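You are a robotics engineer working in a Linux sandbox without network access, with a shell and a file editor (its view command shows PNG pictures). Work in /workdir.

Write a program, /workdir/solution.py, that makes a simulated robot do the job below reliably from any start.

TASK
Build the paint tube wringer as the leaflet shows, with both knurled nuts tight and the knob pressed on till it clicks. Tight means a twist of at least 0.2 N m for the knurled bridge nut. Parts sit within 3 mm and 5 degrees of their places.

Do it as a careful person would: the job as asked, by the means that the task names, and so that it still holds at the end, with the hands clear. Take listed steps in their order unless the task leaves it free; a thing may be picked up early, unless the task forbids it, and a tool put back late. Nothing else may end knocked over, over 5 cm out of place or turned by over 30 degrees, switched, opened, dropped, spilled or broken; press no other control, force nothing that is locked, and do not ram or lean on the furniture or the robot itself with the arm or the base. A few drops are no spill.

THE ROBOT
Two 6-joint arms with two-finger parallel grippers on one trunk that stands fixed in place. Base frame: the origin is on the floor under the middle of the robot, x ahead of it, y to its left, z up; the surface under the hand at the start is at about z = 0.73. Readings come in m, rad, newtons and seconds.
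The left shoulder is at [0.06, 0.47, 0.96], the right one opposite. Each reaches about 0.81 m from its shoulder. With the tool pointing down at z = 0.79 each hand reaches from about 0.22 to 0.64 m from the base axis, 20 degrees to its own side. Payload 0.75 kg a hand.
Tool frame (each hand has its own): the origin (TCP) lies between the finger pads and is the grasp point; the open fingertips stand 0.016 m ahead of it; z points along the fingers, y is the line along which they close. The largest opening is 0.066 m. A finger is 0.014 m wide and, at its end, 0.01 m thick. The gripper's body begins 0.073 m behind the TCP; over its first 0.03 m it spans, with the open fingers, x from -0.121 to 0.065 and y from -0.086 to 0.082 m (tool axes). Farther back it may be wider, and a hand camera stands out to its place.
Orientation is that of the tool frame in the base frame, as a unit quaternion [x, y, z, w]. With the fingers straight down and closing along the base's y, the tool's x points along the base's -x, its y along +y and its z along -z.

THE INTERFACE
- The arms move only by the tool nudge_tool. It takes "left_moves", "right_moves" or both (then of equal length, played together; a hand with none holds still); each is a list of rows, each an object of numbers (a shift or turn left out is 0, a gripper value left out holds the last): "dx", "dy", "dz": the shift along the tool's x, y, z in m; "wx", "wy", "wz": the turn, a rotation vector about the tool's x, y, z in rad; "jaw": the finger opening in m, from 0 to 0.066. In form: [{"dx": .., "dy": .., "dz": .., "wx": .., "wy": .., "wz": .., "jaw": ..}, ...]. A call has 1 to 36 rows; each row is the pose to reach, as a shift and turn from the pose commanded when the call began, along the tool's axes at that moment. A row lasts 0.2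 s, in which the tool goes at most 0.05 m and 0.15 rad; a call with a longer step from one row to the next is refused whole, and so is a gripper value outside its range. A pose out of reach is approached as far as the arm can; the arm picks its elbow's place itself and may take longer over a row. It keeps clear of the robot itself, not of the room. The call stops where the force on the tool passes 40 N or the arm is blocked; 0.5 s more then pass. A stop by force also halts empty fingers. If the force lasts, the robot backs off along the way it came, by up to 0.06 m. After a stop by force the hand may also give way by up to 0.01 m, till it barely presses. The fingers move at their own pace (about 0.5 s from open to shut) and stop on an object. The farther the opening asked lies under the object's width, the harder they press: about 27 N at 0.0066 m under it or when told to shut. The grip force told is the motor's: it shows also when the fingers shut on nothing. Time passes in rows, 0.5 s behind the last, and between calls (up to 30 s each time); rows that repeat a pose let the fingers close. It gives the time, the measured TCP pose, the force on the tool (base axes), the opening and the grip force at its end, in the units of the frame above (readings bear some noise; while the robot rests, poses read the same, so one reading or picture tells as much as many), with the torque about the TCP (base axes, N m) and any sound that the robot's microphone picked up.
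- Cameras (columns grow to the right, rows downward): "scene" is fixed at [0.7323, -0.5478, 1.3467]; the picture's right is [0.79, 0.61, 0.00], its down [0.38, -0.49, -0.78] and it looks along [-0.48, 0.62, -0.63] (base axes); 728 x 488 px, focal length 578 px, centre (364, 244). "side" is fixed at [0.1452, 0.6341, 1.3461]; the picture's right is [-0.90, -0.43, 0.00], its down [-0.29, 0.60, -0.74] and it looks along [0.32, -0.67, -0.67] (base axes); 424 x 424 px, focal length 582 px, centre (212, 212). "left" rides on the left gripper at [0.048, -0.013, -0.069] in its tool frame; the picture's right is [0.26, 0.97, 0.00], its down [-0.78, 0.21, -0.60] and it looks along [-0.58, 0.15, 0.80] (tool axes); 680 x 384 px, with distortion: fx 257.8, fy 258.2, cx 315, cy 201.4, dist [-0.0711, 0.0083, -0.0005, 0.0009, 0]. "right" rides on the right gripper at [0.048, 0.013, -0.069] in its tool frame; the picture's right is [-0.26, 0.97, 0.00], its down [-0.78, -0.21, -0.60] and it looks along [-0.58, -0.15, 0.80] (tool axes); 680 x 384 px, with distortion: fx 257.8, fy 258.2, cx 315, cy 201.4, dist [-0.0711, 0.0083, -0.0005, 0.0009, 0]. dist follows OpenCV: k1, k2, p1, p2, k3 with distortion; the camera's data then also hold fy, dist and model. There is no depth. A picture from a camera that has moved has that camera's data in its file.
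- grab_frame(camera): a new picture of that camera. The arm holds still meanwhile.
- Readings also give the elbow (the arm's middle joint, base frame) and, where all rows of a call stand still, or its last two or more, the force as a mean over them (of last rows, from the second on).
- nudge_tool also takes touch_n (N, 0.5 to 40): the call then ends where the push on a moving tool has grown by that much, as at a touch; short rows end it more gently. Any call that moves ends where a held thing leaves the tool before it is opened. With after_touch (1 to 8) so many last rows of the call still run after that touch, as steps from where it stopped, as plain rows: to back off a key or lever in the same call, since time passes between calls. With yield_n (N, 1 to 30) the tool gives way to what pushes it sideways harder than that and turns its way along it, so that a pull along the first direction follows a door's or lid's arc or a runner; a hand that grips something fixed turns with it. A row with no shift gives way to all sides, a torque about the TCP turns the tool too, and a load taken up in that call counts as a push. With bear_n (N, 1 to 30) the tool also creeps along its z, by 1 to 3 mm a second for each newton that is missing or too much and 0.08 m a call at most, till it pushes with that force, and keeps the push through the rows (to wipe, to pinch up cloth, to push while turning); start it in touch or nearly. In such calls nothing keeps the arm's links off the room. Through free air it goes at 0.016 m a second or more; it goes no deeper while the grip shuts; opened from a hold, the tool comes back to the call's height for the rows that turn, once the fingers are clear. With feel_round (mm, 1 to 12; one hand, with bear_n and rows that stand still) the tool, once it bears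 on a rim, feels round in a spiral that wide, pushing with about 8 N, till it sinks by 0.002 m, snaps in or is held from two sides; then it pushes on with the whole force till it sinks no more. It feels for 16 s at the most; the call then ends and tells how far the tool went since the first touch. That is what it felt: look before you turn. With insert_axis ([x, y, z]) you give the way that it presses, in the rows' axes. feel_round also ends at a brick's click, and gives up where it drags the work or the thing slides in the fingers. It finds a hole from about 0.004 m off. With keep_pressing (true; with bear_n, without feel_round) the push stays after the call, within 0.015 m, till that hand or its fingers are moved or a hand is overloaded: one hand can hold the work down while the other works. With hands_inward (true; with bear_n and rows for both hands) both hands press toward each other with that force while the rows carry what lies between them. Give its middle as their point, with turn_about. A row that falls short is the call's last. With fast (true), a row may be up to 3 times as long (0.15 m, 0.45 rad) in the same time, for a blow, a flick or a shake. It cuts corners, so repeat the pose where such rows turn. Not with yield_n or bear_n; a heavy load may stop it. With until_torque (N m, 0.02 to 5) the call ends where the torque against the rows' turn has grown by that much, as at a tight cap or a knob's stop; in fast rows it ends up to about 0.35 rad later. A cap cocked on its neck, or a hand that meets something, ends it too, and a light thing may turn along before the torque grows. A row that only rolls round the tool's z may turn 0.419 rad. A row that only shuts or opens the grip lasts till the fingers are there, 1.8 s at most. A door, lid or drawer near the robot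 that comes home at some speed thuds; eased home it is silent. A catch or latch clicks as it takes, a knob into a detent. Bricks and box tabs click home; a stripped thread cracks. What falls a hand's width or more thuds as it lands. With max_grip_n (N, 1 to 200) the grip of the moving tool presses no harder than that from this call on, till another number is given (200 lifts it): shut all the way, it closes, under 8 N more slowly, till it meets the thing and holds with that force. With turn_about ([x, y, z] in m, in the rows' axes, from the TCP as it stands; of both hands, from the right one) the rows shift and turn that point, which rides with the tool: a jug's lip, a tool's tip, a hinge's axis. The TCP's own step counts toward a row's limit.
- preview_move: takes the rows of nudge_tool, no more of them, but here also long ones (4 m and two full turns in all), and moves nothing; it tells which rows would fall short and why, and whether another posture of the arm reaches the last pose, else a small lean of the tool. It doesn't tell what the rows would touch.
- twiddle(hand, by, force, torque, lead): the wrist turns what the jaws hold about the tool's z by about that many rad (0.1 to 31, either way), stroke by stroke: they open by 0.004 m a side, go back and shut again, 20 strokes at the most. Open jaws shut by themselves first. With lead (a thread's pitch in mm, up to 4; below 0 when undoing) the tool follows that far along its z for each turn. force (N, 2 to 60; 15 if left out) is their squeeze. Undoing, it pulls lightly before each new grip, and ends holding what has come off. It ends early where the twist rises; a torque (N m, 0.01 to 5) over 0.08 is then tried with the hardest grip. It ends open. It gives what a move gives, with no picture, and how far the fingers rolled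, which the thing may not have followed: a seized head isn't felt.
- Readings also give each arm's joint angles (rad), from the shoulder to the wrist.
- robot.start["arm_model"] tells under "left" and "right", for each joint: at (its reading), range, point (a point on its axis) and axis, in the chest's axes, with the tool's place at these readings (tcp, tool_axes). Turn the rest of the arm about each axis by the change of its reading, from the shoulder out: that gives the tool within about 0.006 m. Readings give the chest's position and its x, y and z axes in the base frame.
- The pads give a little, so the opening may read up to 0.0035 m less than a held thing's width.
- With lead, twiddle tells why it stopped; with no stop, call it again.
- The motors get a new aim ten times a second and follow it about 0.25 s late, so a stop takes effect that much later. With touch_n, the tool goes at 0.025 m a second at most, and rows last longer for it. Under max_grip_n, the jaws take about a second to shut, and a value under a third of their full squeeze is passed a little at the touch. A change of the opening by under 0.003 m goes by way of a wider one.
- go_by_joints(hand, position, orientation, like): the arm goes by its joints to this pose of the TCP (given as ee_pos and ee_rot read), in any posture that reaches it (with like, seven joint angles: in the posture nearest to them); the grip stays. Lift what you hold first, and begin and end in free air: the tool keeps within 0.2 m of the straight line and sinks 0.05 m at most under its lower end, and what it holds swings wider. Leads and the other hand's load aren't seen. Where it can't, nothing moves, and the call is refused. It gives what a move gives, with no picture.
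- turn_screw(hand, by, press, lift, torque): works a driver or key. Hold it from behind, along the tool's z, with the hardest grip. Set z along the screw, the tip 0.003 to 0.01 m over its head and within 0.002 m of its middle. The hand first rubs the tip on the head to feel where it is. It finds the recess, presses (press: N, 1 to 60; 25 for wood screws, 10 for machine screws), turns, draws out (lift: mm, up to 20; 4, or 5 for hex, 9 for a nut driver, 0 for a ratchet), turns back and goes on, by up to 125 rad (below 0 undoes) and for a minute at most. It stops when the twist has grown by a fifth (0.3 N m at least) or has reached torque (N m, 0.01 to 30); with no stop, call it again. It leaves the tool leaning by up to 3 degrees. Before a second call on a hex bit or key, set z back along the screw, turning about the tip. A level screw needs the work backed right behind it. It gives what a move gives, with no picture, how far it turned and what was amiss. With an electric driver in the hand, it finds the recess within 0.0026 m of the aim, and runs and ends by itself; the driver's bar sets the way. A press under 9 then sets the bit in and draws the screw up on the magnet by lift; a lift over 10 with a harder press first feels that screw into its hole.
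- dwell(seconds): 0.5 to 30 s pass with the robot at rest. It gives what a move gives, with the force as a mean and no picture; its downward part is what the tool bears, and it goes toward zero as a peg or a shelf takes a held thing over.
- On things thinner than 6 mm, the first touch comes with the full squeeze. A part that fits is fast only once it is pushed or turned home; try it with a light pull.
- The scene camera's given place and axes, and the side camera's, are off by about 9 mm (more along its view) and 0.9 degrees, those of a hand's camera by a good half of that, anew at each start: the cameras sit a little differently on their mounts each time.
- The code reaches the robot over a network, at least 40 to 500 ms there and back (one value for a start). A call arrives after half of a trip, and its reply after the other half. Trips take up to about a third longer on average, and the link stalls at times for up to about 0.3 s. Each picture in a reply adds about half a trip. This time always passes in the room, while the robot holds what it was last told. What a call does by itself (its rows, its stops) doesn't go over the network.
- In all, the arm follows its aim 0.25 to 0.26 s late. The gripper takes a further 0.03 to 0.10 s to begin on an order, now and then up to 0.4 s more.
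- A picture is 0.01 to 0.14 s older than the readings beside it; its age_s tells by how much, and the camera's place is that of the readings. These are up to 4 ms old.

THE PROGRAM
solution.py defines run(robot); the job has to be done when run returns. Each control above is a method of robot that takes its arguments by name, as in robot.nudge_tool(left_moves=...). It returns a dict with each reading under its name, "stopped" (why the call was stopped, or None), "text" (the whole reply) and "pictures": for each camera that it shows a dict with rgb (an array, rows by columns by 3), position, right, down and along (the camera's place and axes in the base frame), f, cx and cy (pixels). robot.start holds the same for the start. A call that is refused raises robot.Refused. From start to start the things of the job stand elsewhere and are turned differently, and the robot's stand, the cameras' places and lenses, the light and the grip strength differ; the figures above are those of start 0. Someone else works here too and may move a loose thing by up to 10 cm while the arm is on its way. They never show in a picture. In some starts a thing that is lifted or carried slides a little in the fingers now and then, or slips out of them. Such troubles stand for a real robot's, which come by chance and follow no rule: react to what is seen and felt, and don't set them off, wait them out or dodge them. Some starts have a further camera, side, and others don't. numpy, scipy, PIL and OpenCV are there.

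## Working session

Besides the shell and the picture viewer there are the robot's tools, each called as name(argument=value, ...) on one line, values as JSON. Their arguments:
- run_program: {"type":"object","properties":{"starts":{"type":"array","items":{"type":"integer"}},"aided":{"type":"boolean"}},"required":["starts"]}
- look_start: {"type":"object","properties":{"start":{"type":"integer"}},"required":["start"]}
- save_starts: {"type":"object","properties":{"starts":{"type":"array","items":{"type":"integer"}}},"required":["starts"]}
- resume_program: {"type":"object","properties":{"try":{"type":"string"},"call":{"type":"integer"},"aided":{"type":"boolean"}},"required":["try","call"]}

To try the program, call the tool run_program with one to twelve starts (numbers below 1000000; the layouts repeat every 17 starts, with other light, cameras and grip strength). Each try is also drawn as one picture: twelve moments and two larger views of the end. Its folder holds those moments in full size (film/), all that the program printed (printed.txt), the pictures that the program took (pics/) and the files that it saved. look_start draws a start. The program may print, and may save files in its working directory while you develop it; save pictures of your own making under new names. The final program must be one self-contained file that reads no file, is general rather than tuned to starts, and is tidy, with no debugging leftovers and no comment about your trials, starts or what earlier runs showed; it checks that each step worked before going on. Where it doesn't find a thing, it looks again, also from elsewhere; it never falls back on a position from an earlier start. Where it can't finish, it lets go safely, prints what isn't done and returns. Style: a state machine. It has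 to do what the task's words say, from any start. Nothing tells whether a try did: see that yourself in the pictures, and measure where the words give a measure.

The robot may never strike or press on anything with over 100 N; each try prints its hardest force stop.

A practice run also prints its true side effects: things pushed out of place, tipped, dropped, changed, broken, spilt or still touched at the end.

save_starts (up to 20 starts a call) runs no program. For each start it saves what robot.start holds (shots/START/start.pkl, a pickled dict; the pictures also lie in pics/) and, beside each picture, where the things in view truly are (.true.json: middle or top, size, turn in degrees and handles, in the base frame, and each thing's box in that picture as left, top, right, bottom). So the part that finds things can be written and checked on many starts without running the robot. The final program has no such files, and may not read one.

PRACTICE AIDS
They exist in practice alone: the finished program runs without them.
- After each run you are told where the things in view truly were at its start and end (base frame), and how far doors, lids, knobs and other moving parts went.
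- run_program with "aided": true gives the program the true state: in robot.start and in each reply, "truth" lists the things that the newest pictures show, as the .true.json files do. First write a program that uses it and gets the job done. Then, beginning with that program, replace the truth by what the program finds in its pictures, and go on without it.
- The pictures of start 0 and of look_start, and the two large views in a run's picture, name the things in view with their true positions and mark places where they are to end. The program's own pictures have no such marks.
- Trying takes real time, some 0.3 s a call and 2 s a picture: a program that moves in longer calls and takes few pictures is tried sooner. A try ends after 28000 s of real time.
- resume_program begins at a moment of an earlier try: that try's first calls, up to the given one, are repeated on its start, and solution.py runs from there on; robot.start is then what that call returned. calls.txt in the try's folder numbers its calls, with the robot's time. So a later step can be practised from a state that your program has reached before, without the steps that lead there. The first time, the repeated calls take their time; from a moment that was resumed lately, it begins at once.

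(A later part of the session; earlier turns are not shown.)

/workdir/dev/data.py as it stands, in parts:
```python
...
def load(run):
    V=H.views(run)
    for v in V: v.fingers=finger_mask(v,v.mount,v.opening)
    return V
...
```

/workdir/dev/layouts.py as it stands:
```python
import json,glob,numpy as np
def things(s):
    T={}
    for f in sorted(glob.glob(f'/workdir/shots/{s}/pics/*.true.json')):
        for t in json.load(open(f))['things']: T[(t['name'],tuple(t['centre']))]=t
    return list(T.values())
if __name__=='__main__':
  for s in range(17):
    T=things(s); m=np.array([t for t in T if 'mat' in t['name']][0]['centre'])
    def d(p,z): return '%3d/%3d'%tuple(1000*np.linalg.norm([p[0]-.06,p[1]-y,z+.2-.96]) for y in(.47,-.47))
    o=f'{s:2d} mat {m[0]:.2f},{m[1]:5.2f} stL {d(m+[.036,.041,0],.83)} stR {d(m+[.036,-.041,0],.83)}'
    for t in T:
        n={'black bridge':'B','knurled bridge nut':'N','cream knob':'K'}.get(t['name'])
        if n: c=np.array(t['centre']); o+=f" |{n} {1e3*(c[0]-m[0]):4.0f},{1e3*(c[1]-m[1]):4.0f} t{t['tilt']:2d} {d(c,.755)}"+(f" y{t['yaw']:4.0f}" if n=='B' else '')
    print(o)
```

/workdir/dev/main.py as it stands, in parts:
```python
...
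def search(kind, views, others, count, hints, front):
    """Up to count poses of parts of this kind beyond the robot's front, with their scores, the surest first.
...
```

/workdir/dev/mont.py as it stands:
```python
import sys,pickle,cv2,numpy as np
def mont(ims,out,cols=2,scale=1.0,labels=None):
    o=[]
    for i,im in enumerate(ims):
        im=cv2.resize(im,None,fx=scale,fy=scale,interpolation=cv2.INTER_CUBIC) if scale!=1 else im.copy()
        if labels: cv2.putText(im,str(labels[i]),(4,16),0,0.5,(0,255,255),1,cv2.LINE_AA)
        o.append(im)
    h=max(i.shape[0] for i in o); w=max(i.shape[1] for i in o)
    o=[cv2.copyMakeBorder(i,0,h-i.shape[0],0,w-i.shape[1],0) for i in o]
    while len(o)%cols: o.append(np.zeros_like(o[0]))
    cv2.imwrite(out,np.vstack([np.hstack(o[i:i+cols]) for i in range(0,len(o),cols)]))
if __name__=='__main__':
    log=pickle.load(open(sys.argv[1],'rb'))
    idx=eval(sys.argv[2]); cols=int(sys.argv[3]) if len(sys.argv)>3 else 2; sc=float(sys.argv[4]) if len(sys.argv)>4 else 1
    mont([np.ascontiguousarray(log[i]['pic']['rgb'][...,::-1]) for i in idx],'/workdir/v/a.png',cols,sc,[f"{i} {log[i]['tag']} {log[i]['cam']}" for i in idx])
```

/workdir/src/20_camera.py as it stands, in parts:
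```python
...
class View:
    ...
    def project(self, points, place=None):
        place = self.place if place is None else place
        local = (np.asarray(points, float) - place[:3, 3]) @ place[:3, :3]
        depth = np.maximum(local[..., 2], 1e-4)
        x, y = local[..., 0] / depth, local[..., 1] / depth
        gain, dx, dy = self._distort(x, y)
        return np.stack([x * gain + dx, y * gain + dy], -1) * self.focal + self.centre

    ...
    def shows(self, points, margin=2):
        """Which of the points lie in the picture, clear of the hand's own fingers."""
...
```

run_program(starts=[58,61,62,63,64,65,53,60])

```text
start 58: the program ran to its end; ended at 1436 s after 735 calls; force stops 0; side effects: none; picture: runs/041_start58/film.png
truly, at the start (base frame, m): steel drive roller middle [0.38, 0.093, 0.753], turned 0.0 degrees; brass roller middle [0.48, 0.105, 0.753], turned 0.0 degrees; black bridge middle [0.461, -0.232, 0.747], turned -80.0 degrees; knurled bridge nut middle [0.475, -0.337, 0.741], turned -36.0 degrees; knurled bridge nut middle [0.587, -0.089, 0.745], turned -122.0 degrees; cream knob middle [0.31, -0.27, 0.749], turned 89.0 degrees; wringer frame middle [0.443, -0.07, 0.784], turned -90.0 degrees; wringer work mat middle [0.44, -0.07, 0.743], turned -90.0 degrees
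truly, at the end (base frame, m): steel drive roller middle [0.456, -0.089, 0.776], turned -3.0 degrees; brass roller middle [0.456, -0.078, 0.797], turned -3.0 degrees; black bridge middle [0.464, -0.078, 0.812], turned -93.0 degrees; knurled bridge nut middle [0.471, -0.119, 0.828], turned 41.0 degrees; knurled bridge nut middle [0.475, -0.039, 0.828], turned -69.0 degrees; cream knob middle [0.453, -0.142, 0.776], turned 177.0 degrees
Trouble: the knob does not sit in its place
The wringer is built.
calls 735 t 1436.2 real 1319 cpu 82

start 61: the program ran to its end; ended at 1890 s after 884 calls; force stops 0; side effects: none; picture: runs/041_start61/film.png
truly, at the start (base frame, m): steel drive roller middle [0.43, 0.343, 0.753], turned 0.0 degrees; brass roller middle [0.53, 0.355, 0.753], turned 0.0 degrees; black bridge middle [0.508, 0.063, 0.745], turned -180.0 degrees; knurled bridge nut middle [0.579, 0.142, 0.745], turned -96.0 degrees; knurled bridge nut middle [0.507, -0.114, 0.737], turned 44.0 degrees; cream knob middle [0.424, -0.121, 0.741], turned 114.0 degrees; wringer frame middle [0.493, 0.18, 0.784], turned -90.0 degrees; wringer work mat middle [0.49, 0.18, 0.743], turned -90.0 degrees; wringer leaflet middle [0.8, 0.257, 0.863], turned -86.0 degrees
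truly, at the end (base frame, m): steel drive roller middle [0.505, 0.17, 0.776], turned -3.0 degrees; brass roller middle [0.506, 0.182, 0.797], turned -3.0 degrees; black bridge middle [0.512, 0.18, 0.812], turned -93.0 degrees; knurled bridge nut middle [0.524, 0.22, 0.828], turned -118.0 degrees; knurled bridge nut middle [0.521, 0.14, 0.828], turned -152.0 degrees; cream knob middle [0.388, 0.109, 0.749], turned 10.0 degrees; wringer frame middle [0.488, 0.182, 0.784], turned -93.0 degrees; wringer work mat middle [0.489, 0.181, 0.743], turned -90.0 degrees
Trouble: a pose was out of reach
Trouble: no hand reaches the place of the knob
Trouble: no hand reaches the place of the knob
Trouble: no hand reaches the place of the knob
Trouble: no hand reaches the place of the knob
Not done: knob
calls 884 t 1889.4 real 1673 cpu 117

start 62: the program ran to its end; ended at 1457 s after 921 calls; force stops 0; side effects: none; picture: runs/041_start62/film.png
truly, at the start (base frame, m): steel drive roller middle [0.429, 0.143, 0.753], turned 0.0 degrees; brass roller middle [0.529, 0.155, 0.753], turned 0.0 degrees; black bridge middle [0.509, -0.171, 0.746], turned 122.0 degrees; knurled bridge nut middle [0.599, -0.097, 0.745], turned 52.0 degrees; knurled bridge nut middle [0.347, -0.053, 0.745], turned 133.0 degrees; cream knob middle [0.597, -0.182, 0.749], turned -157.0 degrees; wringer frame middle [0.493, -0.02, 0.784], turned -90.0 degrees; wringer work mat middle [0.49, -0.02, 0.743], turned -90.0 degrees
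truly, at the end (base frame, m): steel drive roller middle [0.516, -0.033, 0.776], turned 0.0 degrees; brass roller middle [0.516, -0.021, 0.797], turned 0.0 degrees; black bridge middle [0.522, -0.022, 0.812], turned -90.0 degrees; knurled bridge nut middle [0.533, -0.062, 0.828], turned -7.0 degrees; knurled bridge nut middle [0.532, 0.018, 0.828], turned -157.0 degrees; cream knob middle [0.516, -0.086, 0.776], turned -179.0 degrees
The wringer is built.
calls 921 t 1456.7 real 1419 cpu 53

start 63: the program ran to its end; ended at 1480 s after 778 calls; force stops 0; side effects: none; picture: runs/041_start63/film.png
truly, at the start (base frame, m): steel drive roller middle [0.379, 0.243, 0.753], turned 0.0 degrees; brass roller middle [0.479, 0.255, 0.753], turned 0.0 degrees; black bridge middle [0.579, 0.029, 0.745], turned 89.0 degrees; knurled bridge nut middle [0.556, 0.238, 0.745], turned 107.0 degrees; knurled bridge nut middle [0.339, -0.135, 0.745], turned 161.0 degrees; cream knob middle [0.384, -0.25, 0.741], turned -108.0 degrees; wringer frame middle [0.442, 0.08, 0.784], turned -90.0 degrees; wringer work mat middle [0.44, 0.08, 0.743], turned -90.0 degrees
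truly, at the end (base frame, m): brass roller middle [0.458, 0.081, 0.797], turned -2.0 degrees; black bridge middle [0.465, 0.08, 0.812], turned -91.0 degrees; knurled bridge nut middle [0.476, 0.12, 0.828], turned -96.0 degrees; knurled bridge nut middle [0.474, 0.04, 0.828], turned -134.0 degrees; cream knob middle [0.456, 0.015, 0.776], turned -2.0 degrees
Trouble: stopped in row 11 (left hand): the held thing left the tool; the commanded pose is now the measured one
Trouble: the right nut left the fingers
Trouble: stopped in row 2 (left hand): the held thing left the tool; the commanded pose is now the measured one
Trouble: the knob does not sit in its place
The wringer is built.
calls 778 t 1480.2 real 1306 cpu 123

start 64: the program ran to its end; ended at 1651 s after 892 calls; force stops 0; side effects: none; picture: runs/041_start64/film.png
truly, at the start (base frame, m): steel drive roller middle [0.329, 0.243, 0.753], turned 0.0 degrees; brass roller middle [0.429, 0.255, 0.753], turned 0.0 degrees; black bridge middle [0.486, -0.179, 0.743], turned 178.0 degrees; knurled bridge nut middle [0.375, -0.178, 0.745], turned -135.0 degrees; knurled bridge nut middle [0.53, 0.004, 0.745], turned 105.0 degrees; cream knob middle [0.323, -0.112, 0.749], turned -116.0 degrees; wringer frame middle [0.392, 0.08, 0.784], turned -90.0 degrees; wringer work mat middle [0.39, 0.08, 0.743], turned -90.0 degrees; wringer leaflet middle [0.709, 0.126, 0.863], turned -80.0 degrees
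truly, at the end (base frame, m): steel drive roller middle [0.406, 0.063, 0.776], turned -4.0 degrees; brass roller middle [0.406, 0.075, 0.797], turned -4.0 degrees; black bridge middle [0.414, 0.073, 0.812], turned -95.0 degrees; knurled bridge nut middle [0.42, 0.033, 0.828], turned -66.0 degrees; knurled bridge nut middle [0.427, 0.112, 0.828], turned -115.0 degrees; cream knob middle [0.402, 0.009, 0.776], turned -4.0 degrees; wringer work mat middle [0.378, 0.097, 0.743], turned -90.0 degrees; wringer frame middle [0.389, 0.075, 0.784], turned -95.0 degrees
Trouble: the bridge left the fingers
Trouble: stopped in row 1 (left hand): the held thing left the tool; the commanded pose is now the measured one
Trouble: the knob does not sit in its place
The wringer is built.
calls 892 t 1651.0 real 1559 cpu 124

start 65: the program ran to its end; ended at 1406 s after 733 calls; force stops 0; side effects: none; picture: runs/041_start65/film.png
truly, at the start (base frame, m): steel drive roller middle [0.38, 0.193, 0.753], turned 0.0 degrees; brass roller middle [0.48, 0.205, 0.753], turned 0.0 degrees; black bridge middle [0.392, -0.234, 0.742], turned -126.0 degrees; knurled bridge nut middle [0.542, 0.128, 0.745], turned 9.0 degrees; knurled bridge nut middle [0.56, 0.065, 0.745], turned -9.0 degrees; cream knob middle [0.298, -0.117, 0.749], turned -80.0 degrees; wringer frame middle [0.443, 0.03, 0.784], turned -90.0 degrees; wringer work mat middle [0.44, 0.03, 0.743], turned -90.0 degrees
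truly, at the end (base frame, m): steel drive roller middle [0.457, 0.022, 0.776], turned 0.0 degrees; brass roller middle [0.457, 0.034, 0.797], turned 0.0 degrees; black bridge middle [0.464, 0.032, 0.812], turned -90.0 degrees; knurled bridge nut middle [0.474, 0.073, 0.828], turned 92.0 degrees; knurled bridge nut middle [0.474, -0.007, 0.828], turned 63.0 degrees; cream knob middle [0.457, -0.032, 0.776], turned 0.0 degrees
The wringer is built.
calls 733 t 1405.8 real 1326 cpu 61

start 53: the program ran to its end; ended at 1296 s after 741 calls; force stops 0; side effects: none; picture: runs/041_start53/film.png
truly, at the start (base frame, m): steel drive roller middle [0.43, 0.243, 0.753], turned 0.0 degrees; brass roller middle [0.53, 0.255, 0.753], turned 0.0 degrees; black bridge middle [0.395, -0.186, 0.738], turned -7.0 degrees; knurled bridge nut middle [0.596, 0.234, 0.745], turned -30.0 degrees; knurled bridge nut middle [0.346, -0.103, 0.745], turned 99.0 degrees; cream knob middle [0.637, -0.026, 0.749], turned 9.0 degrees; wringer frame middle [0.493, 0.08, 0.784], turned -90.0 degrees; wringer work mat middle [0.49, 0.08, 0.743], turned -90.0 degrees
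truly, at the end (base frame, m): steel drive roller middle [0.512, 0.068, 0.776], turned -1.0 degrees; brass roller middle [0.513, 0.079, 0.797], turned -1.0 degrees; black bridge middle [0.52, 0.078, 0.812], turned -91.0 degrees; knurled bridge nut middle [0.53, 0.118, 0.828], turned -89.0 degrees; knurled bridge nut middle [0.528, 0.038, 0.828], turned 136.0 degrees; cream knob middle [0.511, 0.014, 0.776], turned 179.0 degrees
The wringer is built.
calls 741 t 1295.4 real 1156 cpu 54

start 60: the program ran to its end; ended at 1419 s after 811 calls; force stops 0; side effects: none; picture: runs/041_start60/film.png
truly, at the start (base frame, m): steel drive roller middle [0.43, 0.343, 0.753], turned 0.0 degrees; brass roller middle [0.53, 0.355, 0.753], turned 0.0 degrees; black bridge middle [0.575, -0.037, 0.745], turned -164.0 degrees; knurled bridge nut middle [0.643, 0.254, 0.745], turned 104.0 degrees; knurled bridge nut middle [0.455, -0.068, 0.745], turned 31.0 degrees; cream knob middle [0.371, -0.073, 0.749], turned -129.0 degrees; wringer frame middle [0.493, 0.18, 0.784], turned -90.0 degrees; wringer work mat middle [0.49, 0.18, 0.743], turned -90.0 degrees; wringer leaflet middle [0.774, 0.18, 0.863], turned -90.0 degrees
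truly, at the end (base frame, m): steel drive roller middle [0.508, 0.168, 0.776], turned -2.0 degrees; brass roller middle [0.509, 0.18, 0.797], turned -3.0 degrees; black bridge middle [0.516, 0.179, 0.812], turned -93.0 degrees; knurled bridge nut middle [0.528, 0.218, 0.828], turned 74.0 degrees; knurled bridge nut middle [0.524, 0.138, 0.828], turned 105.0 degrees; cream knob middle [0.506, 0.115, 0.776], turned -2.0 degrees; wringer frame middle [0.491, 0.18, 0.784], turned -93.0 degrees; wringer work mat middle [0.49, 0.18, 0.743], turned -90.0 degrees
Trouble: the knob does not sit in its place
The wringer is built.
calls 811 t 1418.8 real 1326 cpu 77
```

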